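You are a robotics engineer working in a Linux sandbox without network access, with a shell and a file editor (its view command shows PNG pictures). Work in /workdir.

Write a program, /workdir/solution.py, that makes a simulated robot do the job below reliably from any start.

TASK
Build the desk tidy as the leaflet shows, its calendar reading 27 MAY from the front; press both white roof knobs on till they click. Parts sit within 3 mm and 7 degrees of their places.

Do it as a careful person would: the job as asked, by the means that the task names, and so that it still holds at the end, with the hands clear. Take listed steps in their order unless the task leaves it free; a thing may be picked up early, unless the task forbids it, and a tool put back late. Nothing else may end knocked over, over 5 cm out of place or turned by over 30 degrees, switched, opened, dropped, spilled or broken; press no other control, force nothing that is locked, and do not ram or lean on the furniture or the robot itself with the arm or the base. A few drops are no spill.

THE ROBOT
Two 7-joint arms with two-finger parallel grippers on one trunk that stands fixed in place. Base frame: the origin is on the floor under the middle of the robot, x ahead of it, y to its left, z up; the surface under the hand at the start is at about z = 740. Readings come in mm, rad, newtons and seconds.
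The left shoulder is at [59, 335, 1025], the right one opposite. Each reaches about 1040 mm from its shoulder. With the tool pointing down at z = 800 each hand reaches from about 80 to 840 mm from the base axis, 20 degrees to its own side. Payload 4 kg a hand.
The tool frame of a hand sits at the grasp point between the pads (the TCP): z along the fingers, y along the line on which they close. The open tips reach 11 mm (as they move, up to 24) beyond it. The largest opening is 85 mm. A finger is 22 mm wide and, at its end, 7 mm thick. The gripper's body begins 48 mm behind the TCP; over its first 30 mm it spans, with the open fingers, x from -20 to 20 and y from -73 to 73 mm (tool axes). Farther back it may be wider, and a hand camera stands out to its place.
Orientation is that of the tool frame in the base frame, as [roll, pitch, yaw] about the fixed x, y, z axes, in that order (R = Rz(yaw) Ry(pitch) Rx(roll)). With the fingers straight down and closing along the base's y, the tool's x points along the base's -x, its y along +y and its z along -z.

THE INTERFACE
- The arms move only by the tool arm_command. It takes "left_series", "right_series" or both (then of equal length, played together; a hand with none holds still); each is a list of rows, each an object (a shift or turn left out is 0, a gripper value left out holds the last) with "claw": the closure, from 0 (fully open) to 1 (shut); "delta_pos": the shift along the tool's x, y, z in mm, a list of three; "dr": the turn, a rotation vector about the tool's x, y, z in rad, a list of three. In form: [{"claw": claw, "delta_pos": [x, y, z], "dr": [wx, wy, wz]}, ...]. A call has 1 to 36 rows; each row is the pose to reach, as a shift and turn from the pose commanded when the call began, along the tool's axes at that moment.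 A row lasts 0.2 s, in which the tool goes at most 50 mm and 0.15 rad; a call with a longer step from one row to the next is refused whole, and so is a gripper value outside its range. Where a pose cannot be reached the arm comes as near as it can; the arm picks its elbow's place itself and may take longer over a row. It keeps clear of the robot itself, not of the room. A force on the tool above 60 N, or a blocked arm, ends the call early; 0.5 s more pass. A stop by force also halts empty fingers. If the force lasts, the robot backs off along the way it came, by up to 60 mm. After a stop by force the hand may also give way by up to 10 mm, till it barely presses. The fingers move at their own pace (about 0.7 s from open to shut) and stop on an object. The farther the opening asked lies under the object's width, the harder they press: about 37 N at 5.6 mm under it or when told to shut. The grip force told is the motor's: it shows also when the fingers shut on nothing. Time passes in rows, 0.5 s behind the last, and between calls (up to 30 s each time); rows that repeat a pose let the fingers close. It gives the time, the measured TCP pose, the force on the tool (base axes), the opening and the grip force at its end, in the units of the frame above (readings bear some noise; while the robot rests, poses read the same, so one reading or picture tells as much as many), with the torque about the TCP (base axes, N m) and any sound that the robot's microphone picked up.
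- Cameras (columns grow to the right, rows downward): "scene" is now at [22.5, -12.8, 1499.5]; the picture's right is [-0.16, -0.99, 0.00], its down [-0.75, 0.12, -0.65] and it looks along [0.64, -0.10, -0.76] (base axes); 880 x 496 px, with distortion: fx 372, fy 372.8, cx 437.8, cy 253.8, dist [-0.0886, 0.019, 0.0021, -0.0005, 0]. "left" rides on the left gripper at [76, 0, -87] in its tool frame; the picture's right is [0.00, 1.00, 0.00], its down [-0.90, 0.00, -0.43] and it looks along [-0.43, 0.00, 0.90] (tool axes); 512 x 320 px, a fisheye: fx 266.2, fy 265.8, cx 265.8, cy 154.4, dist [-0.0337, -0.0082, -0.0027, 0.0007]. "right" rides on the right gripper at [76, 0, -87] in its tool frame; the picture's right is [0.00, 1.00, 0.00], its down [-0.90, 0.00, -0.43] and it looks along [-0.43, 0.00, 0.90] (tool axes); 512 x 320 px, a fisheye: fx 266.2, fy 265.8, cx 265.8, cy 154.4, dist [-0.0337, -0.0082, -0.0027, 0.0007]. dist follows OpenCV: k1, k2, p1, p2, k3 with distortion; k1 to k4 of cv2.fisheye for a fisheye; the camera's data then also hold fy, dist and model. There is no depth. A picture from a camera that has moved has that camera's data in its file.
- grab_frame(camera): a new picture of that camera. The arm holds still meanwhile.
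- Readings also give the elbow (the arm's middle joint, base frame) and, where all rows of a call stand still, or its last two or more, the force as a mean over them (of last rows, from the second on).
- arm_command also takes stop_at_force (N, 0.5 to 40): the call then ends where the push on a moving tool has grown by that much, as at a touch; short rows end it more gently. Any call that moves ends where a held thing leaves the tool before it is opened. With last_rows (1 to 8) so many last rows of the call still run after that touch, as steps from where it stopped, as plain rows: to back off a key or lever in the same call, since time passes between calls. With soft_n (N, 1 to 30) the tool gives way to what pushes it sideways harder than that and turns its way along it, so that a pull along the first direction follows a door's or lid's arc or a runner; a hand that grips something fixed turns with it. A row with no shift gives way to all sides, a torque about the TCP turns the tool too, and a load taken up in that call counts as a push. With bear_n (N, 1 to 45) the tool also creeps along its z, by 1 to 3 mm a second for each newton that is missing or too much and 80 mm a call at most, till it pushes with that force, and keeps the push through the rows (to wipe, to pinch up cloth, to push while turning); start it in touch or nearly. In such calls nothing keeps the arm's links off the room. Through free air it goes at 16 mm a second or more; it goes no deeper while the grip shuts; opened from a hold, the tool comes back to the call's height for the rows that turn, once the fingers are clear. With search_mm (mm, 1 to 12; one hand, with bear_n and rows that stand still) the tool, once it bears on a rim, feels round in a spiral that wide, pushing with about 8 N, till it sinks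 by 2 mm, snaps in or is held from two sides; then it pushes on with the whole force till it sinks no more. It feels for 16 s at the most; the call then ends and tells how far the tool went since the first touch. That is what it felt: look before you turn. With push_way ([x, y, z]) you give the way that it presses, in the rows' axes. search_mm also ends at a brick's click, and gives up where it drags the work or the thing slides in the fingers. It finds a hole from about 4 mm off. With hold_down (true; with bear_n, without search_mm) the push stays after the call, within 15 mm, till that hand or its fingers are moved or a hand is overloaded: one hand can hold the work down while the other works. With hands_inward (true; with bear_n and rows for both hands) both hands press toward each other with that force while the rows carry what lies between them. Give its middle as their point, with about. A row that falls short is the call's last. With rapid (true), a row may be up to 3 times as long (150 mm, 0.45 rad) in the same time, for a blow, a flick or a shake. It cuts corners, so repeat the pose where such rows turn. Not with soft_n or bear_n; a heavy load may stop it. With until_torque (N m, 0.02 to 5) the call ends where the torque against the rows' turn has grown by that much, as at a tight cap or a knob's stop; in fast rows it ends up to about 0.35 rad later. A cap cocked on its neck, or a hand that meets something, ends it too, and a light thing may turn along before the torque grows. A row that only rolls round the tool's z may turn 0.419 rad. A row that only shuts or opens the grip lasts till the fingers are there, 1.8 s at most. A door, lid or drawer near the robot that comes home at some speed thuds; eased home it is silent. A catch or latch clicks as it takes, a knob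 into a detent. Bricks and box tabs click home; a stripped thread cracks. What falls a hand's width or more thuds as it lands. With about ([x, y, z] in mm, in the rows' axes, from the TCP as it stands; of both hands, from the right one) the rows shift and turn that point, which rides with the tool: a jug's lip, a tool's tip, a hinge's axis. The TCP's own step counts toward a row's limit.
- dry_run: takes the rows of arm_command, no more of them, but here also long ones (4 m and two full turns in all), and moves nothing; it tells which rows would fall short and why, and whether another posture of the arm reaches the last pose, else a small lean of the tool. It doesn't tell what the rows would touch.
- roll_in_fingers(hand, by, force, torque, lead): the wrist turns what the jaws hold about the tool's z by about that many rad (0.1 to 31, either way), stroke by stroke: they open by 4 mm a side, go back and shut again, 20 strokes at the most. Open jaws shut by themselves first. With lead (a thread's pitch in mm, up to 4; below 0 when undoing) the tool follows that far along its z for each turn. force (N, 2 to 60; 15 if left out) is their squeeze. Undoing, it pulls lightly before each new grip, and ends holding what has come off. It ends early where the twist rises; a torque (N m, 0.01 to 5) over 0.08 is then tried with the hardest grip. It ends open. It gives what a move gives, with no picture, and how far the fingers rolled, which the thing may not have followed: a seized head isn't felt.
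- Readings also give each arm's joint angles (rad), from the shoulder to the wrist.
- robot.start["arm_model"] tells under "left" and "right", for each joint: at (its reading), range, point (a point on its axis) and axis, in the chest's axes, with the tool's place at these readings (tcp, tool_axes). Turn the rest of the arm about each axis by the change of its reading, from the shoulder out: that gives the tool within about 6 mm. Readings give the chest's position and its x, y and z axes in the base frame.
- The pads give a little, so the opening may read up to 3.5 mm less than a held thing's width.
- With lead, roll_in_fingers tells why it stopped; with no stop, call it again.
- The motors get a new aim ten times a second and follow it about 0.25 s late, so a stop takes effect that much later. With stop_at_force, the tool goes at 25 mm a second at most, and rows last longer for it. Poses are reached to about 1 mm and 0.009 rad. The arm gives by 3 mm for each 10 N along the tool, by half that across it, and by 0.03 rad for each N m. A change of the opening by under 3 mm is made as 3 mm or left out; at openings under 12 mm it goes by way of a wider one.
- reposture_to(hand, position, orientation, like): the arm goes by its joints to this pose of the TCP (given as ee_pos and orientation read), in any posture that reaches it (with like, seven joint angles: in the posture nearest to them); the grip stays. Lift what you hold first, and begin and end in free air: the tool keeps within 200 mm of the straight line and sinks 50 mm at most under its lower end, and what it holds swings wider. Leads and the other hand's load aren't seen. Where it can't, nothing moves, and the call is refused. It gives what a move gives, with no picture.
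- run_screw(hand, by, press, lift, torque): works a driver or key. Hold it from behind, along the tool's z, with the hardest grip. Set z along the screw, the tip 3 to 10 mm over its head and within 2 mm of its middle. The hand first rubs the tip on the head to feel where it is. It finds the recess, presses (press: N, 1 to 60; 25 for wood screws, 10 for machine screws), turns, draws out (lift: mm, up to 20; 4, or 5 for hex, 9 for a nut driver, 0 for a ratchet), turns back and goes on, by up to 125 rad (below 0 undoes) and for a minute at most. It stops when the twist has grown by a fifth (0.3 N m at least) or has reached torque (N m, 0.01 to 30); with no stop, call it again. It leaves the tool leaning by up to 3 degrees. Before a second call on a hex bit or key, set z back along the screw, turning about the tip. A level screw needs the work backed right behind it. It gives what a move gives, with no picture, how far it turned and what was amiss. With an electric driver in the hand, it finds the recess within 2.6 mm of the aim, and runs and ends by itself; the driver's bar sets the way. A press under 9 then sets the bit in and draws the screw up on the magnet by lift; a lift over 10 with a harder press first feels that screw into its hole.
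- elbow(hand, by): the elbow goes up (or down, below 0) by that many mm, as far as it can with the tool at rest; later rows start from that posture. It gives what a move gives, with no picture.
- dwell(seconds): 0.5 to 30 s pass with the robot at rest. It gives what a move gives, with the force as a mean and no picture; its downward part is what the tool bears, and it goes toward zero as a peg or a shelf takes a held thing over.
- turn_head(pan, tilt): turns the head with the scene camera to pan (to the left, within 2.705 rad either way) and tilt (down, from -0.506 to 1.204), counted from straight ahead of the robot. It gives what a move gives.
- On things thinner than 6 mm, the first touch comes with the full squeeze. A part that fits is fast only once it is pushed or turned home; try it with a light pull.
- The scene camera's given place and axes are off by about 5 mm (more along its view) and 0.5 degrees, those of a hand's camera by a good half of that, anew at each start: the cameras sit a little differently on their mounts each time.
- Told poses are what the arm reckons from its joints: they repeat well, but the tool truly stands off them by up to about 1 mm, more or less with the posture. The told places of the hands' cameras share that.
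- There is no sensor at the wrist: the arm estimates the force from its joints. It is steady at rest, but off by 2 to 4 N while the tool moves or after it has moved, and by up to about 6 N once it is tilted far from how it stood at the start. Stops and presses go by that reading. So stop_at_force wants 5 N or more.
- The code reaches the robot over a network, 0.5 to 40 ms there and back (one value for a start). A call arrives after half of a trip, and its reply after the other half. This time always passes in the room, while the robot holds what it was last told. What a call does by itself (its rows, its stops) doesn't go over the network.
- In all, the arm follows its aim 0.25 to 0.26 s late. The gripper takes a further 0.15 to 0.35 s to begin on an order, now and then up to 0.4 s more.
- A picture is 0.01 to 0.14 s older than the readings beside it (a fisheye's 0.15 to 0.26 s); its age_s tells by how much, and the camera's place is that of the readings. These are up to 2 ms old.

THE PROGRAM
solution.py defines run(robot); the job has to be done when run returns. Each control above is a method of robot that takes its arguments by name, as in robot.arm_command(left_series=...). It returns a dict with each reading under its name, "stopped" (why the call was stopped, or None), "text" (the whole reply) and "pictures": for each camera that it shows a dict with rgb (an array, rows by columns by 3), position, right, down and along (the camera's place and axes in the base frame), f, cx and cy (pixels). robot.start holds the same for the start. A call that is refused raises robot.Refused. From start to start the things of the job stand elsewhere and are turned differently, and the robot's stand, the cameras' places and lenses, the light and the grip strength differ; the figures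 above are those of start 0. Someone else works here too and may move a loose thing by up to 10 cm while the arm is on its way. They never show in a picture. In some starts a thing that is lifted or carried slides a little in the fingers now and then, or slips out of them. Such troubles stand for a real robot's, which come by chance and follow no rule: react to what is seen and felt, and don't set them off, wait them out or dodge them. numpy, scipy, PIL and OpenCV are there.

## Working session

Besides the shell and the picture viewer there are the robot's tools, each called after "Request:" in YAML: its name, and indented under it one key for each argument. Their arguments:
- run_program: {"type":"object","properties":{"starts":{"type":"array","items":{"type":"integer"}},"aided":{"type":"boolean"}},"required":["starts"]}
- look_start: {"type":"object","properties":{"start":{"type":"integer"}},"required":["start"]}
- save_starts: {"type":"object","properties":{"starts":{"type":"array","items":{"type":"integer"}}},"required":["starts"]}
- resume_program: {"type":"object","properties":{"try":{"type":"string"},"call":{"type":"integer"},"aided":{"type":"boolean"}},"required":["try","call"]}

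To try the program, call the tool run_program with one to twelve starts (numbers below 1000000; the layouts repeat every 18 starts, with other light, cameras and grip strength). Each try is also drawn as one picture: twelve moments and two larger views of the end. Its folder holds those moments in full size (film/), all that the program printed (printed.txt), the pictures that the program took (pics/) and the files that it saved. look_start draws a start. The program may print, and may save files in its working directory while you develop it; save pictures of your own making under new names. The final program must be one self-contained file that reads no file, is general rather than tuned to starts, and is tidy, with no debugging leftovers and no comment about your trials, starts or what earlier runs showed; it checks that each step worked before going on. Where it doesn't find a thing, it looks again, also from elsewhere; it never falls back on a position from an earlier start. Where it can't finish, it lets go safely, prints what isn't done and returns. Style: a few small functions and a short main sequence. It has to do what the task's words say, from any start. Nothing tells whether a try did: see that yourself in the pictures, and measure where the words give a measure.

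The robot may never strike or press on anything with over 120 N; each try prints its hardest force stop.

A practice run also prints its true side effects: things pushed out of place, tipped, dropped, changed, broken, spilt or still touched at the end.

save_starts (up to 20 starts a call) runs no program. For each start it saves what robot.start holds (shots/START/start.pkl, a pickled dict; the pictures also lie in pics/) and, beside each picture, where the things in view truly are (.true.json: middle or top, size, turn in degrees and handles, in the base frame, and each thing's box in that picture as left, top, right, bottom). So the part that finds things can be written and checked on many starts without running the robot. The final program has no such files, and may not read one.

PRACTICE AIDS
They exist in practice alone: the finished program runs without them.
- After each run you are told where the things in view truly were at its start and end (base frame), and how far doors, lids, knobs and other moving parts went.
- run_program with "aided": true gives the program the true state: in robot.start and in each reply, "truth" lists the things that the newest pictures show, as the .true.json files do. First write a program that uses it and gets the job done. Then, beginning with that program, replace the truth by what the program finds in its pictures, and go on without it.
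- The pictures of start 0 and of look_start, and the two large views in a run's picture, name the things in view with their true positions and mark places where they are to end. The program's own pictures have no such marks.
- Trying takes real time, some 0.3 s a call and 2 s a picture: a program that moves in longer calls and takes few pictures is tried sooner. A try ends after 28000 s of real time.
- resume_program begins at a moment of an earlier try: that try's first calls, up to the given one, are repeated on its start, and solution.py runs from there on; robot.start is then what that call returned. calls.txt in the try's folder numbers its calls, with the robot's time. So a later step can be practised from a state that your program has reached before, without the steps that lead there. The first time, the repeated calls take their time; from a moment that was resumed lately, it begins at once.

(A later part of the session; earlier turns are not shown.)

```bash
cd /workdir/dev; cat src/50_find.py
```

```text
# ---------------------------------------------------------------- finding things

def spot(desk, view, bodies, rest, headings, count=3, span=16, outline=None):
    """Likely poses for a body and its children anywhere on the table, as (score, pose), best first."""
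    outline, known, found = outline or bodies[0].shape, desk.things(*bodies), []
    covered = np.maximum(view.cover([body for body in known if body is not desk.mat], 4),
                         view.cover(known, 15, ["paper"]))
    like = np.max([view.likeness(c) for c in set(outline.colours) - {None}], axis=0) * (1 - covered)
    rest = pose(-put(rest, outline.middle) * [1, 1, 0]) @ rest
    for _, place in blobs(view, like, outline, raised(rest, TABLE_TOP + 3), desk.table)[:count]:
        starts = [pose([*place[:2], desk.floor(place)], Z * a * DEG) @ rest for a in headings]
        found += search(view, bodies, starts, span, known)[:1]
    return sorted(found, key=lambda f: -f[0])


def polish(desk, view, bodies, T):
    """Sets a body that stands level to the pose near T that suits one view best."""
    root, others = bodies[0], desk.things(*bodies)
    root.T = search(view, bodies, [turned(T, a * DEG) for a in (-4, -2, 0, 2, 4)], 12, others)[0][1]
    pivot = Body(None, pose(root.T[:3, 3]))
    models = [Body(body.shape, inv(pivot.T) @ body.T, pivot) for body in bodies]
    fit([view], models, {pivot: [5, 5, 0.1, 1e-4, 1e-4, 0.05]}, others, (3, 2, 1.5))
    root.T = models[0].T


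def overview(desk, pan=-0.05):
    """A picture of the whole table from the head, with the arms out of the way."""
    for arm in desk.arms:
        desk.park(arm)
    desk.robot.turn_head(pan=pan, tilt=0.9)
    picture = desk.robot.grab_frame(camera="scene")["pictures"]["scene"]
    desk.head_turn = picture_pose(picture)[:3, :3]
    return View(picture, picture_pose(picture), desk.head, [arm.bodies(arm.T)[0] for arm in desk.arms])


def find_leaflet(desk, view):
    """Finds the leaflet that leans at the back, in a copy of the view that is rid of the fine print."""
    plain, leaflet, results = copy.copy(view), desk.leaflet, []
    plain.rgb = cv2.morphologyEx(view.rgb, cv2.MORPH_CLOSE, np.ones((13, 13)))
    plain.logs, plain.maps, others = np.log(plain.rgb + 4), {}, desk.things(leaflet)
    for x, y in itertools.product((160, 200), (-30, 50, 130)):
        starts = [desk.table.T @ pose([x, y, 0], Z * a * DEG) @ spin(Y, 29.5 * DEG) for a in range(-9, 10, 3)]
        leaflet.T = search(plain, [leaflet], starts, 40, others)[0][1]
        edges = fit([plain], [leaflet], {leaflet: [8, 8, 0.1, 0.003, 0.01, 0.05]}, others, (6, 4, 2, 1.5))
        results.append((share(edges), leaflet.T))
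    leaflet.T = max(results, key=lambda r: r[0])[1]


def find_furniture(desk, view):
    """Finds the table, the mat, the rack, the base, the back wall and the leaflet; tells whether all were seen."""
    table, rack, wall = desk.table, desk.rack, desk.parts["back wall"]
    table.T = search(view, [table], [pose([x, y, TABLE_TOP]) for x in (570, 650, 730) for y in (-80, 0, 80)], 44)[0][1]
    fit([view], [table], {table: [20, 20, 0.1, 1e-4, 1e-4, 0.01], desk.head: [4, 4, 6, 0.008, 0.008, 0.008]})
    racked = [Body(desk.parts[name].shape, T, rack) for name, T in RACKED.items()]
    load = Shape([(-120, 110, -92, 38, 0, 70, colour) for colour in ("teal", "purple", "yellow", "pink")])
    for bodies, height, headings, outline in (([desk.mat], 0, range(-12, 13, 3), None),
                                              ([rack, *racked], 12, range(-135, -44, 5), load),
                                              ([desk.base], 13, range(0, 180, 4), None),
                                              ([wall, Body(STAND, np.eye(4), wall)], 12, range(-130, -50, 4), None)):
        found = spot(desk, view, bodies, pose(Z * height), headings, 2, 30, outline)
        if not found or found[0][0] < 0.03:
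            return False
        polish(desk, view, bodies, found[0][1])
        for name, body in zip(RACKED, racked * (bodies[0] is rack)):
            desk.parts[name].T = desk.parts[name].home = body.T
    desk.stand.T = wall.home = wall.T
    find_leaflet(desk, view)
    return True


def headings_for(shape):
    return [0] if shape is KNOB else range(0, 90 if np.ptp(shape.size) == 0 else 360, 10)


def survey(desk):
    """Finds everything roughly with the head's camera."""
    for pan in (-0.05, 0.15, -0.25):
        view = overview(desk, pan)
        if find_furniture(desk, view):
            return find_loose(desk, view)
    raise Trouble("the kit is not in sight")


def find_loose(desk, view):
    """Finds the parts that lie about, plain colours before those that could be mistaken."""
    loose = [part for part in desk.parts.values() if part.home is None and not part.placed]
    for part in loose:
        part.local = None
    for part in sorted(loose, key=lambda p: (p.shape.colours[-1] not in ("pink", "green", "blue"), -p.shape.size[:2].prod())):
        found = spot(desk, view, [part], part.shape.rests[0], headings_for(part.shape), 4)
        if found and found[0][0] > 0.02:
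            polish(desk, view, [part], found[0][1])


Fitted = namedtuple("Fitted", "edges least count hue T")


def refine(views, shape, T, pivot, leeway, others=()):
    """Fits a shape to the views from pose T, moving it about a pivot; gives its mean and least share of edges."""
    pivot = Body(None, pivot)
    model = Body(shape, inv(pivot.T) @ T, pivot)
    leeway = leeway[:3] + [1e-4] * 3 if shape is KNOB else leeway
    fit(views, [model], {pivot: leeway}, others, (6, 5, 4, 3, 2, 2, 1.5, 1.5))
    points = [fit([view], [model], {pivot: STILL}, others, (1.5,)) for view in views]
    shares, count = [share(p) for p in points], sum(len(p[0]) for p in points)
    return Fitted(np.mean(shares), min(shares), count, hue_share(views, model, others), model.T)


def bedded(desk, shape, T):
    """The pose nearest to T in which a shape lies flat on the table or the mat."""
    rest, middle = max(shape.rests, key=lambda R: R[2, :3] @ T[2, :3]), put(T, shape.middle)
    M = T @ inv(rest)
    flat = spin(Z, np.arctan2(M[1, 0] - M[0, 1], M[0, 0] + M[1, 1])) @ rest
    return pose([*(middle - put(flat, shape.middle))[:2], desk.floor(middle)]) @ flat


def settle(desk, views, part, guesses):
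    """Fits a part to the views from each guess, resting firmly if it may; keeps the best pose if it is a good one."""
    def fits(T):
        racked, found = part.is_racked(T), []
        firm, lean = (raised(T, part.home[2, 3] - T[2, 3]), 0.04) if racked else (bedded(desk, shape, T), 0.001)
        for U, leeway, bonus in (T, [5, 5, 5, 0.04, 0.04, 0.1], 0), (firm, [5, 5, 0.1, lean, lean, 0.1], 0.08):
            if misfit(U, T) < 20:
                result = refine(views, shape, U, pose(put(U, shape.middle)), leeway, desk.things(part))
                sound = put(result.T, shape.box_corners)[:, 2].min() > TABLE_TOP - 2.5
                found.append((sound * (result.edges + bonus) * result.count ** 0.4 * (result.hue + 0.6), result))
        return found

    shape, by_merit = part.shape, lambda pair: pair[0]
    guesses = [pose(T[:3, 3]) for T in guesses] if shape is KNOB else guesses
    best = max((pair for T in guesses for pair in fits(T)), key=by_merit)
    if 0.35 * (shape is not KNOB) < best[1].edges < 0.8:
        best = max([best, *(pair for kick in np.r_[AXES, -AXES] for pair in fits(best[1].T @ pose(4 * kick)))], key=by_merit)
    if best[1].edges > 0.35 and not part.is_racked(best[1].T):
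        best = max([best, *(pair for S in shape.flips[0] for pair in fits(best[1].T @ S))], key=by_merit)
    merit, (edges, least, _, hue, T) = best
    NOTE("settle", part.name, edges, least, hue, put(T, shape.middle), T[2, :3])
    if not merit or least < 0.25 or edges + min(2 * hue, 0.5) < 1.05:
        return False
    twins = [T, *(T @ S for S in shape.flips[1] if not part.prints)]
    part.parent, part.local = None, max(twins, key=lambda U: U[2, 2] > -0.1)
    return True


def read_prints(desk, views, part):
    """Turns a bar's or a cube's pose to the one that its printed faces show, if they are clear; tells if they are."""
    ways = CUBE_WAYS if np.ptp(part.shape.size) == 0 else BAR_WAYS
    scores = [legibility(views, Body(part.shape, part.T @ S), part.prints, desk.things(part)) for S in ways]
    second, best = np.sort(scores)[-2:]
    NOTE("prints", part.name, best, second, np.argmax(scores))
    if best < max(second + 0.25, 0.3):
        return False
    part.T = part.T @ ways[np.argmax(scores)]
    return True


def recognise(desk, views, part):
    """Measures a part that is in the views near where it is believed to be."""
    wobble = [0] if part.shape is KNOB else range(-6, 7, 3) if part.racked else range(-18, 19, 6)
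    flips = [S for S in part.shape.flips[0] if S[2, 2] > 0 and not part.racked]
    starts = [turned(part.T @ S, a * DEG, part.shape.middle) for S in [np.eye(4), *flips] for a in wobble]
    return settle(desk, views, part, [search(view, [part], starts, 24, desk.things(part))[0][1] for view in views[:2]])


def handiest(desk, point):
    """The arm to look at a point with."""
    return min(desk.arms, key=lambda arm: np.linalg.norm((point - arm.shoulder)[:2]) + 80 * (arm.aim is arm.rest))


def looks_at(desk, arm, body, distance, variety=1.0):
    """Takes the hand to one viewpoint of a body after another, passing over those that it cannot get to."""
    for T in itertools.islice(desk.viewpoints(arm, body, distance, variety), 7):
        try:
            desk.travel(arm, T, OPEN)
            yield T
        except Mishap as why:
            NOTE("viewpoint", why)


def views_of(desk, point, distance, count):
    """Pictures of a point from well different sides."""
    arm = handiest(desk, point)
    for _ in itertools.islice(looks_at(desk, arm, Body(KNOB, pose(point)), distance, 1.5), count):
        yield desk.look(arm)


def lookouts(desk, near):
    """Ever wider views of the table: about a point, from the head, then all over with the hands."""
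    if near is not None:
        yield from views_of(desk, np.r_[near[:2], TABLE_TOP + 30], 290, 2)
    yield overview(desk)
    for y, x in itertools.product((-450, -230, 0, 230, 450), (-280, -70, 140)):
        yield from views_of(desk, put(desk.table.T, [x, y, 30]), 300, 1)


def sightings(desk, part, views):
    """Places where something like a missing part shows: the plain ones as they are seen, the faint ones last."""
    def likelihood(place):
        return 1 if part.lost_at is None else 1 + np.exp(-((place - part.lost_at)[:2] ** 2).sum() / 130 ** 2)

    shape, faint, tried = part.shape, [], []
    for view in itertools.chain(views, lookouts(desk, part.lost_at), [None]):
        peaks = sorted(faint, key=lambda peak: -peak[0])[:12]
        if view:
            like = np.max([view.unexplained(c, desk.things(part)) for c in set(shape.faces[1])], axis=0)
            peaks = blobs(view, like, shape, raised(shape.rests[0], TABLE_TOP + 3), desk.table)
            peaks = sorted(((score * likelihood(place), place) for score, place in peaks), key=lambda peak: -peak[0])[:3]
            NOTE("blobs", *[(s, int(p[0]), int(p[1])) for s, p in peaks])
            faint, peaks = faint + peaks, [peak for peak in peaks if peak[0] > 0.3]
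        for _, place in peaks:
            if sum(np.linalg.norm(place - other) < 30 for other in tried) < 1 + (view is None):
                tried.append(place)
                yield place


def rummage(desk, part, views):
    """Looks for a part that is not where it was, and measures it however it lies; gives the views of it."""
    part.parent, part.local = None, None
    for place in sightings(desk, part, views):
        views = []
        for view in views_of(desk, place + 15 * Z, 170 + min(part.shape.size.max(), 140) / 1.5, 4):
            views.append(view)
            guesses = locate(views, part.shape, place, desk.table, desk.things(part))
            if not guesses:
                break
            if len(views) > 2 and settle(desk, views, part, guesses):
                return views
    raise Trouble(f"the {part.name} is not to be found")


def find(desk, part):
    """Measures where and how a part lies, looking further afield if need be; gives the views of it."""
    views, seen = [], False
    if part.local is not None:
        arm, part.lost_at = handiest(desk, part.middle), part.middle
        for _ in itertools.islice(looks_at(desk, arm, part, 160 + part.shape.size.max() / 2), 2):
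            views = desk.stereo(arm) + views
            seen = recognise(desk, views, part)
            if seen or hue_share(views, part, desk.things(part)) < 0.1:
                break
    views = views if seen else rummage(desk, part, views[:1])
    more = views_of(desk, part.middle, 170, 4)
    while part.prints and not read_prints(desk, views, part):
        views = [next(more, None), *views]
        if not views[0]:
            raise Mishap("its faces cannot be read")
    return views


def measure_tidy(desk, views, camera=None):
    """Fits the base and the parts in it to the views; gives the share of their edges that agree."""
    tidy = desk.tidy()
    for part in tidy[1:]:
        part.local = part.seat
    free = {desk.base: [4, 4, 0.5, 0.002, 0.002, 0.04], **({camera: MOUNT} if camera else {})}
    others = desk.things(*tidy)
    fit(views, tidy, free, others, (10, 8, 6, 5, 4, 3) if camera else (5, 4, 3))
    edges = fit(views, tidy, {**free, **{part: [0.15] * 3 + [0.003] * 3 for part in tidy[1:]}}, others, (2, 1.5, 1.5))
    NOTE("tidy", share(edges), np.round([share([e]) for e in edges], 1), desk.base.T[:3, 3], heading(desk.base.T) / DEG)
    return share(edges)


def find_tidy(desk, views, camera=None):
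    """Like measure_tidy, after a search round the believed pose; the bare base may also lie the other way round."""
    tidy, results = desk.tidy(), []
    T, mount = desk.base.T, views[0].camera.local
    for flip in (0, 180) if len(tidy) == 1 else (0,):
        views[0].camera.local = mount
        starts = [turned(T, (flip + a) * DEG) for a in range(-6, 7, 2)]
        desk.base.T = search(views[0], tidy, starts, 24, desk.things(*tidy))[0][1]
        results.append((measure_tidy(desk, views, camera), desk.base.T, views[0].camera.local))
    edges, desk.base.T, views[0].camera.local = max(results, key=lambda r: r[0])
    return edges > 0.5


def calibrate(desk, arm):
    """Measures the base, and how a hand's camera sits on its mount, from several views."""
    for _ in range(3):
        views, places = [], itertools.islice(desk.viewpoints(arm, desk.base, 240, 4), 5)
        for T in sorted(places, key=lambda T: arm.posture(T)[6]):
            desk.travel(arm, T, OPEN)
            views.append(desk.look(arm))
        if len(views) > 2 and find_tidy(desk, views, arm.camera):
            return NOTE("mount", arm.name, len(views), twist(arm.camera.T) / [1, 1, 1, DEG, DEG, DEG])
        arm.camera.local = np.eye(4)
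        spot_tidy(desk)
    raise Trouble("the base is not to be found")


def correct_survey(desk, shift):
    """Shifts all that only the head's camera has seen by the error that it made on the base."""
    if np.linalg.norm(shift) < 25:
        desk.head.local = desk.head.local @ pose(shift @ desk.head_turn)
        for body in [desk.table, *desk.things(desk.base)]:
            body.T = pose(shift) @ body.T


def check_tidy(desk, views):
    """Measures the tidy in the views, or else finds out where it has gone."""
    before = desk.base.T
    if measure_tidy(desk, views) < 0.5 and not find_tidy(desk, views):
        desk.base.T = before
        spot_tidy(desk)
        raise Mishap("the tidy is no longer where it was")


def spot_tidy(desk):
    """Finds the tidy anew, roughly, with the head's camera."""
    view, tidy = overview(desk), desk.tidy()
    starts = [pose([x, y, 0]) @ turned(desk.base.T, a * DEG)
              for x in (-70, 0, 70) for y in (-70, 0, 70) for a in range(-40, 41, 8)]
    polish(desk, view, tidy, search(view, tidy, starts, 36, desk.things(*tidy))[0][1])
```

```bash
cd /workdir/dev; cat src/60_plan.py
```

```text
# ---------------------------------------------------------------- planning

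# The part is taken at one pose and left at another: in its place (final), with the other hand (then), or on the table.
Step = namedtuple("Step", "arm grip opening take leave final then")


def let_go_width(span):
    return min(max(span + 7, 12), OPEN)


def free_spots(desk, part):
    """A roomy spot on the table in front of each arm."""
    spots = np.mgrid[300:760:12, -500:500:12, TABLE_TOP:TABLE_TOP + 1].reshape(3, -1).T
    spare = np.minimum(desk.free_space(part)(spots) - np.linalg.norm(part.shape.size) / 2, 55)
    return [spots[np.argmax(6 * spare - np.linalg.norm(spots[:, :2] - [480, y], axis=1))] for y in (-230, 230)]


def leeways(part):
    """Poses that the closing fingers may bring a part into, each with its angle to them and a fee.

    At the edge of the reach a loose part may be turned a little, and the back wall leant in its stand.
    """
    if part.racked or part.shape is ROOF:
        leans = (0, 3, -3, 6, -6) if part.shape is BACK_WALL else (0,)
        return [(part.T @ spin(X, a * DEG), a, a * a / 5) for a in leans]
    return [(turned(part.T, a * DEG, part.shape.middle), a, abs(a) / 3) for a in (0, 15, -15, 30, -30)]


class Planner:
    """Ways to bring a part to its place.

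    Its poses are where it lies, where it goes, and where it can be laid down; each option is an arm with a grip.
    The costs of taking and leaving it at each pose with each option are tabled, and struck out as they prove unfit.
    """

    def __init__(self, desk, part):
        self.desk, self.part, self.checked = desk, part, {}
        starts, slack, fees = zip(*leeways(part))
        goals, self.spots = [desk.goal(part) @ S for S in part.same], free_spots(desk, part)
        stages = [pose(at, Z * a * DEG) @ rest for at in self.spots for a in range(0, 360, 45) for rest in part.shape.rests]
        self.poses, self.options = np.array([*starts, *goals, *stages]), list(itertools.product(desk.arms, part.grips))
        kinds = np.repeat([0, 1, 2], [len(starts), len(goals), len(stages)])
        self.is_start, self.is_goal, self.slack = kinds == 0, kinds == 1, np.r_[slack, np.zeros(len(kinds) - len(slack))]

        tools = self.poses[:, None] @ np.array([grip.T for grip in part.grips])
        slant = np.arccos(np.clip(-tools[..., 2, 2], -1, 1))
        upright = slant < 1.15
        costs = np.full((len(kinds), 2, len(part.grips)), np.inf)
        for i, arm in enumerate(desk.arms):
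            T, start = tools[upright], self.is_start[np.nonzero(upright)[0]]
            costs[:, i][upright] = (arm.strain(T) + arm.strain(raised(T, max(desk.lift(part), 70))) + 2 * slant[upright] ** 2
                                    + start * (0.3 * arm.detour(T) + 2 * (arm.aim is arm.rest)))
        costs = costs.reshape(len(kinds), -1) + [grip.cost for _, grip in self.options]
        costs[self.is_start] += np.c_[list(fees)] + [2 * part.tried[option] + part.tried[arm] / 2
                                                     for option, (arm, _) in enumerate(self.options)]
        lowest = np.stack([(self.poses[:, 2, :3] @ put(grip.T, gripper(round(grip.width)).box_corners).T).min(1)
                           for grip in part.grips] * 2, 1) + self.poses[:, 2, 3:] - TABLE_TOP
        self.drop = np.maximum(1.5 - lowest, 0) * ~self.is_goal[:, None]
        is_hold = np.tile(np.arange(len(part.grips)) < len(part.holds), 2)
        self.take = np.where(~self.is_goal[:, None] & (self.drop < 1.2), costs, np.inf)
        self.leave = np.where(np.where(self.is_goal[:, None], is_hold, ~self.is_start[:, None] & (self.drop < 8)),
                              costs + self.drop / 2, np.inf)

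    def opening(self, node, grip):
        angle = abs(self.slack[node]) * DEG
        return min(grip.width / np.cos(angle) + 22 * np.tan(angle) + 16, OPEN)

    def fits(self, grip, T, width):
        """Whether the hand, with the grip's pose T on the part, comes in along its fingers without touching the part."""
        hands = [Body(gripper(round(w)), T @ pose(-Z * back)) for w, back in ((grip.width + 1, 0), (width, 0), (width, 20))]
        return Body(self.part.shape, np.eye(4)).clearance(hands, 2) > -0.3

    def can_turn(self, node, grip):
        """Whether the closing fingers would swing the part round, and neither jam on it nor pass over it."""
        corners, reach = self.part.shape.corners, tip_reach(self.opening(node, grip) - 16)
        tips = put(self.poses[node] @ grip.T, [[-11, 0, reach], [11, 0, reach]])
        deep = tips[:, 2].max() < put(self.poses[node], corners)[:, 2].max() - 3.5
        skew = grip.width * np.tan(abs(self.slack[node]) * DEG)
        return (deep or grip.width < 15) and skew < 0.4 * np.ptp(corners @ grip.T[:3, 0])

    def can_take(self, node, option):
        arm, grip = self.options[option]
        T, width = self.poses[node] @ grip.T, self.opening(node, grip)
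        hands = [Body(gripper(round(width)), raised(T, rise)) for rise in (0, 12, 25, 50)]
        lying = Body(self.part.shape, self.part.T if self.is_start[node] else self.poses[node])
        return ((not self.slack[node] or self.can_turn(node, grip)) and self.fits(grip, grip.T, width)
                and lying.clearance(hands, 2) > 0.2 and self.desk.room(hands, self.part, enough=2) > 0.2
                and not self.desk.crowds(arm, T))

    def can_leave(self, node, option):
        (arm, grip), goal = self.options[option], self.desk.goal(self.part)
        T = raised(self.poses[node] @ grip.T, self.drop[node, option])
        way = [goal @ W @ inv(goal) @ T for W in self.part.way] if self.is_goal[node] else [T]
        hands = [Body(gripper(round(grip.width)), T) for T in way] + [Body(gripper(round(let_go_width(grip.width))), way[-1])]
        return (arm.strain(np.array([*way, raised(way[-1], 120 * self.is_goal[node])])).max() < np.inf
                and self.desk.room(hands, self.part, enough=2) > 0.2 and not self.desk.crowds(arm, T))

    def holds_up(self, table, node, option):
        """Checks an entry of take or leave, and strikes it out if it is unfit."""
        key = table is self.take, node, option
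        if key not in self.checked:
            self.checked[key] = (self.can_take if table is self.take else self.can_leave)(node, option)
            table[node, option] += 0 if self.checked[key] else np.inf
        return self.checked[key]

    def step(self, a, option, b):
        arm, grip = self.options[option]
        self.part.tried.update([option, arm])
        NOTE("plan", self.part.name, arm.name, "slack", self.slack[a], "w", grip.width, "final", self.is_goal[b],
             "tilts", np.degrees(np.arccos(-np.array([(self.poses[n] @ grip.T)[2, 2] for n in (a, b)]).clip(-1, 1))).round())
        return Step(arm, grip, self.opening(a, grip), self.poses[a], raised(self.poses[b], self.drop[b, option]),
                    self.is_goal[b], None)

    def by_table(self, picks, unfinished=np.inf):
        """The first step of the best way with so many picks at most; at a cost, the way may end on the table."""
        for _ in range(3000):
            values = [np.where(self.is_goal, 0, unfinished)]
            for _ in range(picks):
                onward = (self.leave + values[-1][:, None]).min(0)
                best = (self.take + onward).min(1) + 12
                values.append(np.minimum(best, values[0]))
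            node, steps = np.argmin(best[self.is_start]), []
            if best[node] == np.inf:
                return None
            for value in values[-2::-1]:
                option = np.argmin(self.take[node] + (self.leave + value[:, None]).min(0))
                steps.append((node, option, np.argmin(self.leave[:, option] + value)))
                node = steps[-1][2]
                if value[node] == values[0][node]:
                    break
            if all([self.holds_up(self.take, a, option) & self.holds_up(self.leave, b, option) for a, option, b in steps]):
                return self.step(*steps[0])

    def can_pass(self, first, second):
        """Whether one hand can take the part from the other without their touching."""
        giving, taking = ([Body(gripper(round(min(grip.width + more, OPEN))), grip.T @ pose(-Z * back))
                           for more, back in ((0, 0), (16, 0), (16, 25))] for grip in (first, second))
        return (all(hand.clearance(taking[:2], 6) >= 6 for hand in giving) and giving[0].clearance(taking[2:], 6) >= 6
                and self.fits(second, second.T, min(second.width + 16, OPEN)))

    def by_hand(self):
        """The best way to take the part with one hand and pass it to the other, which sets it in."""
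        turns = Rotation.from_euler("ZYZ", list(itertools.product(range(0, 360, 30), range(0, 181, 45), range(0, 360, 45))), True)
        airs = np.array([pose(at + 170 * Z, R) @ pose(-self.part.shape.middle) for at in self.spots for R in turns.as_matrix()])
        takes, leaves = self.take[self.is_start], np.where(self.is_goal[:, None], self.leave, np.inf)
        firsts, seconds = (np.flatnonzero(table.min(0) < np.inf) for table in (takes, leaves))
        strains = {o: arm.strain(airs @ grip.T) + arm.strain(airs @ grip.T @ pose(-Z * BACK_OFF)) + 3 * (airs @ grip.T)[:, 2, 2]
                   for o, (arm, grip) in enumerate(self.options) if o in firsts or o in seconds}
        pairs = sorted((takes[:, o].min() + leaves[:, p].min() + (strains[o] + strains[p]).min(), o, p)
                       for o, p in itertools.product(firsts, seconds) if self.options[o][0] is not self.options[p][0]
                       and self.options[o][1].T[:3, 2] @ self.options[p][1].T[:3, 2] < 0.4)
        for cost, o, p in pairs:
            (giver, first), (taker, second) = self.options[o], self.options[p]
            a, b = takes[:, o].argmin(), leaves[:, p].argmin()
            if cost < np.inf and self.holds_up(self.take, a, o) and self.holds_up(self.leave, b, p) and self.can_pass(first, second):
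                for i in np.argsort(strains[o] + strains[p])[:12]:
                    limbs = [arm.limbs(np.nan_to_num(arm.posture(airs[i] @ grip.T))) for arm, grip in (self.options[o], self.options[p])]
                    if (strains[o][i] + strains[p][i] < np.inf and self.desk.room([limbs[0][2], limbs[1][2]], self.part) > 20
                            and all(link.clearance(limbs[1 - k], 30) >= 30 for k in (0, 1) for link in limbs[k][:2])):
                        NOTE("handover", cost, airs[i][:3, 3], (airs[i] @ first.T)[:3, 2], (airs[i] @ second.T)[:3, 2])
                        then = self.step(b, p, b)._replace(take=airs[i])
                        return self.step(a, o, a)._replace(leave=airs[i], then=then)


def plan(desk, part):
    """The first step of the handiest way to bring a part to its place, if there is one."""
    ways = Planner(desk, part)
    return ways.by_table(2) or ways.by_hand() or ways.by_table(4, 100)


def drag_route(desk):
    """Poses that slide and turn the tidy, round the loose parts, till it faces the robot within easy reach."""
    cell, turn = 12, 10 * DEG
    here = np.r_[desk.base.T[:2, 3], heading(desk.base.T)]
    grid = here + np.moveaxis(np.mgrid[-26:27, -26:27, 0:36], 0, -1) * [cell, cell, turn]
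    rim = np.array([x + 1j * y for x in np.linspace(-130, 130, 27) for y in np.linspace(-46, 46, 10)
                    if abs(x) == 130 or abs(y) == 46])
    rim = rim * np.exp(1j * grid[..., 2:]) + (grid @ [1, 1j, 0])[..., None]
    gaps = desk.free_space(*desk.tidy())(np.stack([rim.real, rim.imag], -1)).min(-1)
    toll = 0.2 + 300 * np.exp(-gaps / 5)
    off = np.hypot(grid[..., 0] - 480, grid[..., 1] - 10) / cell
    askew = np.abs(np.angle(np.exp(1j * (grid[..., 2] + np.pi / 2)))) / turn
    value = ending = 0.5 * off ** 2 + 6 * askew ** 2 + 6 * toll
    moves = np.moveaxis(np.mgrid[-1:2, -1:2, -1:2], 0, -1)
    lengths = np.linalg.norm(moves * [1, 1, 1.5], axis=-1)
    for _ in range(120):
        value = np.minimum(value, toll + ndimage.grey_erosion(value, structure=-lengths, mode="wrap"))
        value[[0, -1]], value[:, [0, -1]] = 1e9, 1e9
    path, moves, lengths = [np.array([26, 26, 0])], moves.reshape(-1, 3), np.where(lengths, lengths, np.inf).ravel()
    while value[tuple(path[-1] % value.shape)] < ending[tuple(path[-1] % value.shape)] and len(path) < 120:
        path.append(path[-1] + moves[np.argmin(value[tuple(((path[-1] + moves) % value.shape).T)] + lengths)])
    NOTE("drag", len(path), "gaps", [int(gaps[tuple(p % value.shape)]) for p in path[::3]], grid[tuple(path[-1] % value.shape)] / [1, 1, DEG])
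    path = ndimage.uniform_filter1d(np.array([path[0], *path, path[-1]], float) - path[0], 3, 0, mode="nearest")
    return [pose([x, y, desk.base.T[2, 3]], Z * a) for x, y, a in here + path * [cell, cell, turn]]
```

```bash
cd /workdir/dev; cat src/70_job.py; cat tail.py
```

```text
# ---------------------------------------------------------------- handling

def hand_room(desk, T, gap):
    """How far the hand has to rise from T to be free of everything, open or shut."""
    return max(desk.headroom(gripper(width), T, gap=gap) for width in (0, 40, OPEN))


def take_hold(arm, start, T, opening, width):
    """Comes in from start to round a part and shuts the fingers; tells whether they hold something that wide."""
    arm.move(start, start, width=opening)
    if arm.move(T, step=5, stop_at_force=10):
        arm.grip(0)
        NOTE("grip", width, arm.width)
        if max(width - 4, 1) < arm.width < width + 2:
            return True
    NOTE("missed", arm.stop, arm.T[2, 3] - T[2, 3])
    arm.grip(opening)
    arm.move(start)
    return False


def attach(arm, part, grip, T):
    """Notes that a part is in the hand, which was sent to T for this grip; the pads have squared it up."""
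    miss = twist(inv(arm.T) @ T) * [1, 0, 1, 0, 1, 0]
    part.parent, part.local = arm, pose(miss[:3], miss[3:]) @ inv(grip.T)
    arm.held, arm.span = part, grip.width


def swing_round(desk, part):
    """Turns the roof on its rails between the open fingers, so that a hand that leans far out can grip it."""
    options, level = [], pose([*part.middle[:2], part.middle[2] - 3], Z * heading(part.T))
    for arm, way, grip in itertools.product(desk.arms, (DEG, -DEG), grips(1.7 * Z, Y, OPEN, (25, 35, 45))):
        tools = np.array([turned(level, a * way) @ grip.T for a in range(32, 81, 8)])
        cost = arm.strain(tools).max() + arm.strain(raised(tools[[0, -1]], 45)).sum() + arm.detour(tools[0]) + 5 * grip.cost
        smooth = np.abs(np.diff(arm.posture(tools), axis=0)).max() < 0.5
        if cost < np.inf and smooth and desk.room([Body(gripper(OPEN), T) for T in tools], part) > 2:
            options.append((cost, arm, way, tools))
    if options:
        cost, arm, way, tools = min(options, key=lambda o: o[0])
        NOTE("swing", arm.name, cost, way / DEG, np.degrees(np.arccos(-tools[0][2, 2])))
        desk.travel(arm, raised(tools[0], 45), OPEN)
        if arm.move(tools[0], step=5, stop_at_force=10) and arm.move(*tools, step=5, stop_at_force=12):
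            part.T = turned(part.T, 38 * way)
        NOTE("swung", arm.stop, arm.force)
        arm.move(raised(arm.aim, 45))


def pick_up(desk, part, views):
    """Looks once more at a part that was found in the views, grips it and lifts it; gives the planned step."""
    step = plan(desk, part)
    if not step:
        if part.shape is ROOF:
            swing_round(desk, part)
        raise Mishap("there is no way to grip it as it lies")
    arm, T, before = step.arm, step.take @ step.grip.T, part.T
    desk.travel(arm, arm.lifted(T, T[2, 3] + hand_room(desk, T, 15)), OPEN)
    seen = settle(desk, [desk.look(arm), *views], part, [part.T])
    if misfit(part.T, before) > 12 or not (seen or part.racked):
        raise Mishap("it is not as it was")
    T, rise = part.T @ inv(before) @ T, desk.lift(part)
    if not take_hold(arm, arm.lifted(T, max(arm.aim[2, 3], T[2, 3])), T, step.opening, step.grip.width):
        raise Mishap("the fingers missed it")
    attach(arm, part, step.grip, T)
    arm.move(raised(T, 12), step=6) and arm.move(raised(T, rise), step=20)
    return step


def measure_held(desk, arm, views):
    """Fits the held part's pose in the fingers, which leave it free only along their pads."""
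    part, pads = arm.held, aimed(15 * Z, Y, Z)
    views = [view.seen_from(view.hands[desk.arms.index(arm)].T @ pads) for view in views]
    T = inv(pads) @ part.local
    if part.shape is KNOB:
        slid, leeway = [pose(Y * by) @ T for by in (3, -3)], [0.15, 2, 0.3, 0, 0, 0]
    else:
        starts = [spin(Z, a * DEG) @ T for a in range(-24, 25, 4)]
        slid, leeway = [search(views[0], [Body(part.shape)], starts, 14)[0][1]], [2, 2, 0.3, 0.004, 0.004, 0.04]
    tries = [(T, STILL, 0.1), (T, leeway, 0.05), *((U, leeway, 0) for U in slid)]
    results = [refine(views, part.shape, U, np.eye(4), free) for U, free, _ in tries]
    best = results[np.argmax([result.edges + trust for result, (_, _, trust) in zip(results, tries)])]
    NOTE("held", np.round([r.edges for r in results], 2), best.hue, twist(best.T @ inv(T)) / [1, 1, 1, DEG, DEG, DEG])
    part.local = pads @ best.T


def post_watcher(desk, arm, lowest):
    """Brings the other hand to where it sees the held part from the side, out of the way down to a tool pose."""
    part, watcher = Body(arm.held.shape, arm.held.T), desk.other(arm)
    hands = [Body(gripper(OPEN), T) for T in between(raised(arm.T, 100), lowest, 5)]
    for T in itertools.islice(desk.viewpoints(watcher, part, min(170 + part.shape.size.max() / 1.5, 235), keep_off=hands), 4):
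        try:
            return desk.travel(watcher, T, OPEN)
        except Mishap as why:
            NOTE("watcher", why)
    desk.park(watcher)


def side_views(desk, arm):
    """The other hand's view of the tidy, if it is watching, brought into line with what this hand has measured."""
    watcher, tidy = desk.other(arm), desk.tidy()
    if watcher.aim is watcher.rest:
        return []
    view = desk.look(watcher)
    view.camera = copy.copy(watcher.camera)
    fit([view], tidy, {view.camera: [1.5] * 3 + [0.004] * 3}, desk.things(*tidy))
    return [view]


def hand_over(desk, part, step):
    """Passes the held part to the other hand; gives that hand's step."""
    giver, (taker, grip, opening) = step.arm, step.then[:3]
    desk.travel(giver, step.leave @ inv(part.local))
    post_watcher(desk, giver, giver.aim)
    views = [desk.look(taker), desk.look(giver)]
    measure_held(desk, giver, views)
    desk.travel(taker, part.T @ grip.T @ pose(-Z * BACK_OFF), OPEN)
    measure_held(desk, giver, [desk.look(taker), desk.look(giver)])
    T = part.T @ grip.T
    if not take_hold(taker, T @ pose(-Z * BACK_OFF), T, opening, grip.width):
        raise Mishap("the other hand missed it")
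    giver.release()
    attach(taker, part, grip, T)
    giver.grip(min(step.grip.width + 16, OPEN))
    giver.move(giver.aim @ pose(-Z * BACK_OFF), step=15)
    return step.then


def let_go(desk, arm, width):
    """Opens the fingers and takes the hand up and away."""
    arm.move(arm.T)
    arm.release()
    arm.grip(min(width, OPEN))
    arm.move(raised(arm.aim, hand_room(desk, arm.aim, 12)), step=15)


def lay_down(desk, arm, place):
    """Lays the held part on the table."""
    part = arm.held
    desk.travel(arm, raised(place @ inv(part.local), desk.headroom(part.shape, place) + 20))
    measure_held(desk, arm, [desk.look(arm)])
    T = place @ inv(part.local)
    arm.move(raised(T, 10), step=5, stop_at_force=10) and arm.feel(raised(T, -0.5), force=7)
    let_go(desk, arm, arm.span + 16)
    part.T = raised(place, TABLE_TOP - put(place, part.shape.frame)[:, 2].min())


def put_away(desk, arm):
    """Lays a held part that cannot be set in on a free spot, as flat as the grip allows."""
    part, options = arm.held, []
    arm.move(raised(arm.aim, desk.headroom(part.shape, part.T)), step=5, stop_at_force=20)
    middle = part.local @ pose(part.shape.middle)
    for at, *angles in itertools.product(free_spots(desk, part), range(0, 360, 45), range(125, 181, 11), range(0, 360, 45)):
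        T = pose(turn=Rotation.from_euler("ZYZ", angles, True).as_matrix())
        T = pose(at - (T @ middle)[:3, 3]) @ T
        rise = TABLE_TOP + 1 - min(put(body.T, body.shape.box_corners)[:, 2].min() for body in arm.bodies(T))
        options.append((rise / 3 + arm.strain(raised(T, rise)) + arm.strain(raised(T, rise + 80)), raised(T, rise)))
    lay_down(desk, arm, min(options, key=lambda o: o[0])[1] @ part.local)


FEELERS = [(0, 0)] * 2 + [(r * np.cos(a), r * np.sin(a)) for r, n in ((0.8, 4), (1.4, 6)) for a in np.arange(n) * 2 * np.pi / n]


def lower(desk, arm, part, aside):
    """Leads the held part down its way, shifted a little to the side, till it is there or touches."""
    goal, end = desk.goal(part) @ pose([*aside, 0]), part.way[-1]
    height = (inv(goal) @ part.T)[2, 3] + 2.5
    way = [W for W in part.way if W[2, 3] < height] or [end]
    over = pose([*way[0][:2, 3], height], way[0][:3, :3])
    arm.move(raised(arm.aim, 2.5), goal @ over @ inv(part.local), step=5)
    arm.feel(*(goal @ W @ inv(part.local) for W in [*way, raised(end, 0 if end[2, 3] else -2)]))
    NOTE("lower", tuple(aside), height_over(desk, part), arm.force, arm.stop)


def height_over(desk, part):
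    """How far a part is above the end of its way."""
    return (inv(desk.goal(part)) @ part.T)[2, 3] - part.way[-1][2, 3]


def is_down(desk, part):
    return height_over(desk, part) < (4.5 if part.shape is KNOB else 3.2)


def measure_both(desk, arm, views):
    """Measures the tidy and the held part, with a new picture from each hand."""
    views.append(desk.look(arm))
    measure_tidy(desk, views[-3:])
    measure_held(desk, arm, side_views(desk, arm) + views[-1:])


def line_up(desk, arm, part):
    """Brings the held part to just over its place; gives the views taken on the way."""
    def over(height):
        return raised(desk.goal(part) @ part.way[0] @ inv(part.local), height)

    mouth = desk.headroom(part.shape, desk.goal(part) @ part.way[0], gap=3.5)
    desk.travel(arm, over(mouth + 32))
    views = desk.stereo(arm)
    check_tidy(desk, views)
    arm.move(over(mouth + 32), over(mouth + 14), step=15)
    if part.shape is not KNOB:
        post_watcher(desk, arm, over(0))
    for _ in range(3):
        measure_both(desk, arm, views)
        if misfit(arm.T, over(mouth + 14)) < 4:
            break
        arm.move(over(mouth + 14), step=5)
    return views


def set_in(desk, arm, part):
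    """Sets the held part in its place. Where it meets a rim, it is measured again and tried a little to the side."""
    views = line_up(desk, arm, part)
    for aside in FEELERS:
        lower(desk, arm, part, aside)
        if not is_down(desk, part):
            measure_both(desk, arm, views)
        if is_down(desk, part):
            break
    else:
        arm.move(raised(arm.aim, desk.headroom(part.shape, part.T)), step=5, stop_at_force=20)
        raise Mishap("it does not go in")
    if part.shape is KNOB:
        arm.press(34)
        NOTE("pressed", (inv(desk.goal(part)) @ part.T)[:3, 3], arm.force, arm.stop)
    let_go(desk, arm, let_go_width(arm.span))
    part.T = desk.goal(part) @ pose(part.way[-1][:3, 3] * [1, 1, 0])


def poke_from(desk, frame, at):
    """Brings a hand, shut and upright, over a point in a frame; gives the arm and the pose with the tips there."""
    options = [(arm, frame @ aimed(at + Z * tip_reach(0), -Z, way * Y)) for arm in desk.arms for way in (1, -1)]
    costs = [arm.strain(T) + arm.strain(raised(T, 90)) + arm.detour(T) + 3 * (arm.aim is arm.rest) for arm, T in options]
    if min(costs) == np.inf:
        raise Mishap("it is out of reach")
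    arm, T = options[np.argmin(costs)]
    desk.travel(arm, raised(T, hand_room(desk, T, 10)), 0)
    return arm, T


def push_home(desk, part):
    """Pushes a part to the back with the shut fingers."""
    goal = desk.goal(part)
    short = min(put(inv(goal) @ part.T, part.shape.corners)[:, 1].min() - part.shape.lo[1], 0) - 6
    tips = [0, part.shape.lo[1] - (14.5 if part.shape is DRAWER else 6.7) + short, part.shape.lo[2] + part.push]
    arm, start = poke_from(desk, goal, tips)
    above, end = arm.aim, pose((0.6 - short) * goal[:3, 1]) @ start
    arm.move(start, step=5, stop_at_force=10) and arm.feel(end, force=8)
    NOTE("push", (inv(end) @ arm.T)[:3, 3], arm.stop)
    part.T = pose(goal[:3, 1] * min((arm.T - end)[:3, 3] @ goal[:3, 1] + 1, 0)) @ goal
    arm.move(pose(-5 * goal[:3, 1]) @ arm.aim, above, step=15)


def press_home(desk, part, clicks):
    """Presses a knob with the shut fingers, unless it has clicked already; tells whether it is home."""
    if desk.clicks == clicks:
        arm, T = poke_from(desk, desk.goal(part), KNOB.radius * Z)
        above = arm.aim
        arm.move(raised(T, 5), step=5, stop_at_force=10)
        arm.press(40)
        NOTE("poked", (inv(T) @ arm.T)[:3, 3], arm.force, arm.stop)
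        arm.move(above, step=15)
    if desk.clicks == clicks:
        return examine(desk, part)
    part.T = desk.base.T @ part.place
    return sits_well(desk, part)


RAILS = 6


def strokes(desk, part, hole):
    """Ways to roll a knob onto its foot between the finger tips' inner edges, each (cost, arm, start, end)."""
    height = np.sqrt(KNOB.radius ** 2 - RAILS ** 2 / 4)
    centre = np.r_[part.middle[:2], desk.floor(part.middle) + KNOB.radius]
    for arm, heading, flip in itertools.product(desk.arms, range(0, 360, 10), (1, -1)):
        ahead, aside = spin(Z, heading * DEG)[:3, :2].T
        angle = np.pi - np.arctan2(hole @ ahead, hole[2]) - 0.2
        start = aimed(centre + Z * (height + tip_reach(RAILS) - 3) - ahead * min(height * angle / 2, 10), -Z, flip * aside)
        end = pose(ahead * (KNOB.radius + height) * angle) @ start
        cost = arm.strain(np.array([start, end, raised(start, 60)])).sum() + arm.detour(start) / 3 + 3 * angle
        if abs(hole @ aside) < 0.15 and cost < np.inf:
            rolled = [Body(KNOB, pose(centre + ahead * way + Z)) for way in (15, 30)]
            hands = [Body(gripper(RAILS), T) for T in between(start, end, 4) + [start]]
            if (desk.room(hands, part) > 3 and desk.room(rolled, part, desk.mat) > 4.5
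                    and desk.floor(rolled[-1].middle) == desk.floor(centre)):
                yield cost, arm, start, end


def on_its_foot(desk, part, views):
    """Tells whether a knob stands with its hole down. If not, it is rolled over, or taken up for want of room."""
    hole = hole_in([*views, *views_of(desk, part.middle, 150, 3 * bool(part.tried))], part.middle)
    if hole[2] < -0.8:
        return True
    stroke = min(strokes(desk, part, hole), key=lambda stroke: stroke[0], default=None)
    if stroke and part.middle[2] < desk.floor(part.middle) + 12:
        _, arm, start, end = stroke
        desk.travel(arm, raised(start, hand_room(desk, start, 10)), RAILS)
        arm.move(start, step=3, stop_at_force=15) and arm.move(end, end, step=3, stop_at_force=15)
        NOTE("rolled", arm.force, arm.stop, arm.width)
        part.T = pose(0.53 * (end - start)[:3, 3]) @ part.T
        arm.move(raised(arm.aim, hand_room(desk, arm.aim, 10)), step=5)
    else:
        pick_up(desk, part, views)
    return False


def offset(desk, part):
    """How a part is shifted and turned from its place."""
    place = desk.base.T @ part.place
    part.T = min((part.T @ S for S in part.same), key=lambda T: apart(T, place)[1])
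    return twist(inv(place) @ part.T) * ([1, 1, 1.5, 0, 0, 0] if part.shape is KNOB else 1)


def sits_well(desk, part):
    """Whether a part, as last measured, is in its place; if so it counts as set from now on."""
    off = offset(desk, part)
    if np.linalg.norm(off[:3]) > 2.6 or np.linalg.norm(off[3:]) > 5 * DEG:
        return False
    off *= [1, 1, 0, 0, 0, 1] if part.on or part.shape.size[:2].min() > 12 else 0
    part.parent, part.seat = desk.base, part.place @ pose(off[:3], off[3:])
    part.local = part.seat
    return True


def stands_out(desk, part):
    """Whether a part only wants pushing home: a knob down its peg, another part to the back."""
    x, y, z, *turn = offset(desk, part)
    if part.shape is KNOB:
        return np.hypot(x, y) < 4 and abs(z) < 8
    return part.push and -45 < y < -1.5 and np.all(np.abs([x, z, *turn]) < [4, 2.5, 0.08, 0.08, 0.3])


def examine(desk, part):
    """Measures the tidy, and in it a part that was just let go; tells whether that was seen sitting well."""
    arm = min(desk.arms, key=lambda arm: np.linalg.norm((arm.T[:3, 3] - part.middle)[:2]))
    above = arm.lifted(arm.aim, arm.aim[2, 3] + hand_room(desk, arm.aim, 25))
    arm.move(above, above, width=OPEN)
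    views = desk.stereo(arm) if desk.other(arm).aim is desk.other(arm).rest else [desk.look(arm)]
    before = desk.base.T
    measure_tidy(desk, views)
    views += side_views(desk, arm)
    part.T = desk.base.T @ inv(before) @ part.T
    leeway = [1.5, 1.5, 1.5, *[1e-4 if part.shape is KNOB else 0.02] * 3]
    edges = share(fit(views, [part], {part: leeway}, desk.things(part)))
    if part.prints:
        read_prints(desk, views, part)
    NOTE("SITS", part.name, edges, offset(desk, part) / [1, 1, 1, DEG, DEG, DEG])
    return edges > 0.45 and sits_well(desk, part)


def deliver(desk, part, step):
    """Does with the held part what the step says; tells whether it has been set in."""
    if step.then:
        step = hand_over(desk, part, step)
    if not step.final:
        return lay_down(desk, step.arm, step.leave)
    part.local = part.local @ inv(step.leave) @ desk.goal(part)
    for last in (False, False, True):
        try:
            set_in(desk, step.arm, part)
            return True
        except Mishap as why:
            if last or not step.arm.held:
                raise
            print(f"{part.name}: {why}; trying again")


def attempt(desk, part):
    """Has one go at a part from wherever it is; tells whether it then sits in its place."""
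    for arm in desk.arms:
        if arm.held:
            put_away(desk, arm)
    views, clicks = find(desk, part), desk.clicks
    if part.shape is not KNOB and sits_well(desk, part):
        return True
    if part.shape is KNOB and not on_its_foot(desk, part, views):
        return False
    if not stands_out(desk, part) and not deliver(desk, part, pick_up(desk, part, views)):
        return False
    if part.shape is KNOB:
        return press_home(desk, part, clicks)
    if part.push and (stands_out(desk, part) or part.way[-1][1, 3] < -2):
        push_home(desk, part)
    return examine(desk, part)


def persist(desk, name, action, goes):
    """Repeats an action till it tells of success."""
    for _ in range(goes):
        try:
            if action():
                return True
        except Mishap as why:
            NOTE("MISHAP", why)
            print(f"{name}: {why}")
    return False


def install(desk, part):
    if not persist(desk, part.name, lambda: attempt(desk, part), 12):
        raise Trouble(f"the {part.name} would not go in its place")


def bring_round(desk):
    """Slides the tidy by its back wall toward where it faces the robot; tells whether that is all there is to do."""
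    wall, route, options = desk.parts["back wall"], np.array(drag_route(desk)), []
    for arm, grip in itertools.product(desk.arms, wall.holds) if len(route) > 5 else ():
        tools = route @ wall.place @ grip.T
        smooth = np.abs(np.diff(arm.posture(tools), axis=0)).max(1) < 0.7
        tools = tools[:np.argmin(np.r_[smooth, False]) + 1]
        cost = arm.strain(tools).mean() + arm.strain(raised(tools[[0, -1]], 50)).sum() + grip.cost
        if cost < np.inf and desk.room([Body(gripper(22), T) for T in tools[::3]], *desk.tidy()) > 3:
            options.append((cost + 3 * (arm.aim is arm.rest) - 2 * len(tools), arm, grip, tools))
    if not options:
        return True
    cost, arm, grip, tools = min(options, key=lambda o: o[0])
    NOTE("dragging", arm.name, len(tools), len(route), cost)
    desk.travel(arm, raised(tools[0], 40))
    if take_hold(arm, arm.aim, tools[0], 26, grip.width):
        arm.move(*tools, step=10)
        desk.base.T = route[np.argmin([misfit(T, arm.T) for T in tools])]
        arm.grip(26)
        arm.move(raised(arm.aim, 40))
    above = raised(arm.aim, hand_room(desk, arm.aim, 25))
    arm.move(above, above, width=OPEN)
    check_tidy(desk, desk.stereo(arm))


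def build(desk):
    for part in desk.parts.values():
        if not part.placed:
            install(desk, part)
            if part.shape is BACK_WALL:
                persist(desk, "base", lambda: bring_round(desk), 5)


def withdraw(desk):
    """Lays down whatever is still held, and takes both hands out of the way."""
    for arm in sorted(desk.arms, key=lambda arm: arm.held is not None):
        try:
            if arm.held:
                put_away(desk, arm)
            desk.park(arm)
        except (Trouble, desk.robot.Refused) as why:
            print("Not withdrawn:", why)


def run(robot):
    desk = Desk(robot)
    try:
        survey(desk)
        rough = desk.base.middle
        for arm in desk.arms:
            calibrate(desk, arm)
        correct_survey(desk, (desk.base.middle - rough) * [1, 1, 0])
        build(desk)
    except (Trouble, robot.Refused) as why:
        print("Stopped:", why)
        print("Not done:", ", ".join(part.name for part in desk.parts.values() if not part.placed))
    withdraw(desk)


import pickle, time, traceback
np.set_printoptions(precision=2, suppress=True, linewidth=220)
_L = {}


def _fmt(w):
    return "%.2f" % w if isinstance(w, (float, np.floating)) else "(%s)" % ",".join(map(_fmt, w)) if isinstance(w, tuple) else str(w)


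def NOTE(*words):
    print("%d@%.0f" % (len(_L["rec"]), _L.get("t", 0)), *map(_fmt, words), file=_L["f"], flush=True)


class _Rec:
    def __init__(self, robot):
        self.r, self.start, self.Refused = robot, robot.start, robot.Refused

    def __getattr__(self, name):
        def call(**kw):
            try:
                out = getattr(self.r, name)(**kw)
            except self.Refused as e:
                _L["rec"].append((name, kw, str(e)))
                NOTE("REFUSED", name, e)
                raise
            _L["t"] = out.get("time_s", _L.get("t", 0))
            if _L["t"] > CAP:
                raise TimeoutError("dev cap")
            keep = dict(out)
            keep["pictures"] = {k: dict(p, rgb=cv2.imencode(".png", p["rgb"])[1].tobytes()) for k, p in out.get("pictures", {}).items()}
            _L["rec"].append((name, kw, keep))
            extra = [k for k in out if "sound" in k or "heard" in k]
            if extra:
                NOTE("SOUND", [out[k] for k in extra])
            if out.get("stopped") and "stop_at_force" not in kw:
                NOTE("STOPPED", name, out["stopped"])
            return out
        return call


_run, _install = run, install


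def install(desk, part):
    NOTE("=====", part.name)
    _L["states"][part.name] = len(_L["rec"]), _state(desk)
    _install(desk, part)
    if part.name == STOP_AFTER:
        raise Trouble("dev stop")


CAP = 2400
STOP_AFTER = None
RESUME = None
_NAMES = "table leaflet mat rack stand base".split()


def _state(desk):
    return copy.deepcopy(dict(
        bodies={n: getattr(desk, n).local for n in _NAMES},
        parts={n: (None if p.local is None else p.T, p.seat, p.home, None) for n, p in desk.parts.items()},
        cams=[(c.local, c.grey, c.bright) for c in [desk.head, *(a.camera for a in desk.arms)]],
        arms=[(None if a.aim is a.rest else a.aim, a.mount) for a in desk.arms]))


def _restore(robot, state, start):
    now, robot.start = robot.dwell(seconds=0.5), start
    desk = Desk(robot)
    for n, T in state["bodies"].items():
        getattr(desk, n).local = T
    for n, (T, placed, home, origin) in state["parts"].items():
        p = desk.parts[n]
        placed = p.place if placed is True else None if placed is False else placed
        p.seat, p.home, p.parent = placed, home, None if placed is None else desk.base
        if T is not None:
            p.T = T
    for c, s in zip([desk.head, *(a.camera for a in desk.arms)], state["cams"]):
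        c.local, c.grey, c.bright = s
    for a, (aim, mount) in zip(desk.arms, state["arms"]):
        a.read(now)
        a.aim, a.mount = a.rest if aim is None else aim, mount
    return desk


def experiment(desk):
    build(desk)


def run(robot):
    _L.update(f=open("log.txt", "w"), rec=[], states={})
    t0 = time.time()
    try:
        if RESUME:
            try:
                experiment(_restore(_Rec(robot), *RESUME))
            except Trouble as why:
                NOTE("TROUBLE", why)
        else:
            _run(_Rec(robot))
    except Exception:
        NOTE("CRASH", traceback.format_exc())
        print(traceback.format_exc()[-300:])
    finally:
        NOTE("END real", time.time() - t0)
        pickle.dump((robot.start, _L["rec"]), open("rec.pkl", "wb"))
        pickle.dump((_L["states"], RESUME), open("states.pkl", "wb"))
```

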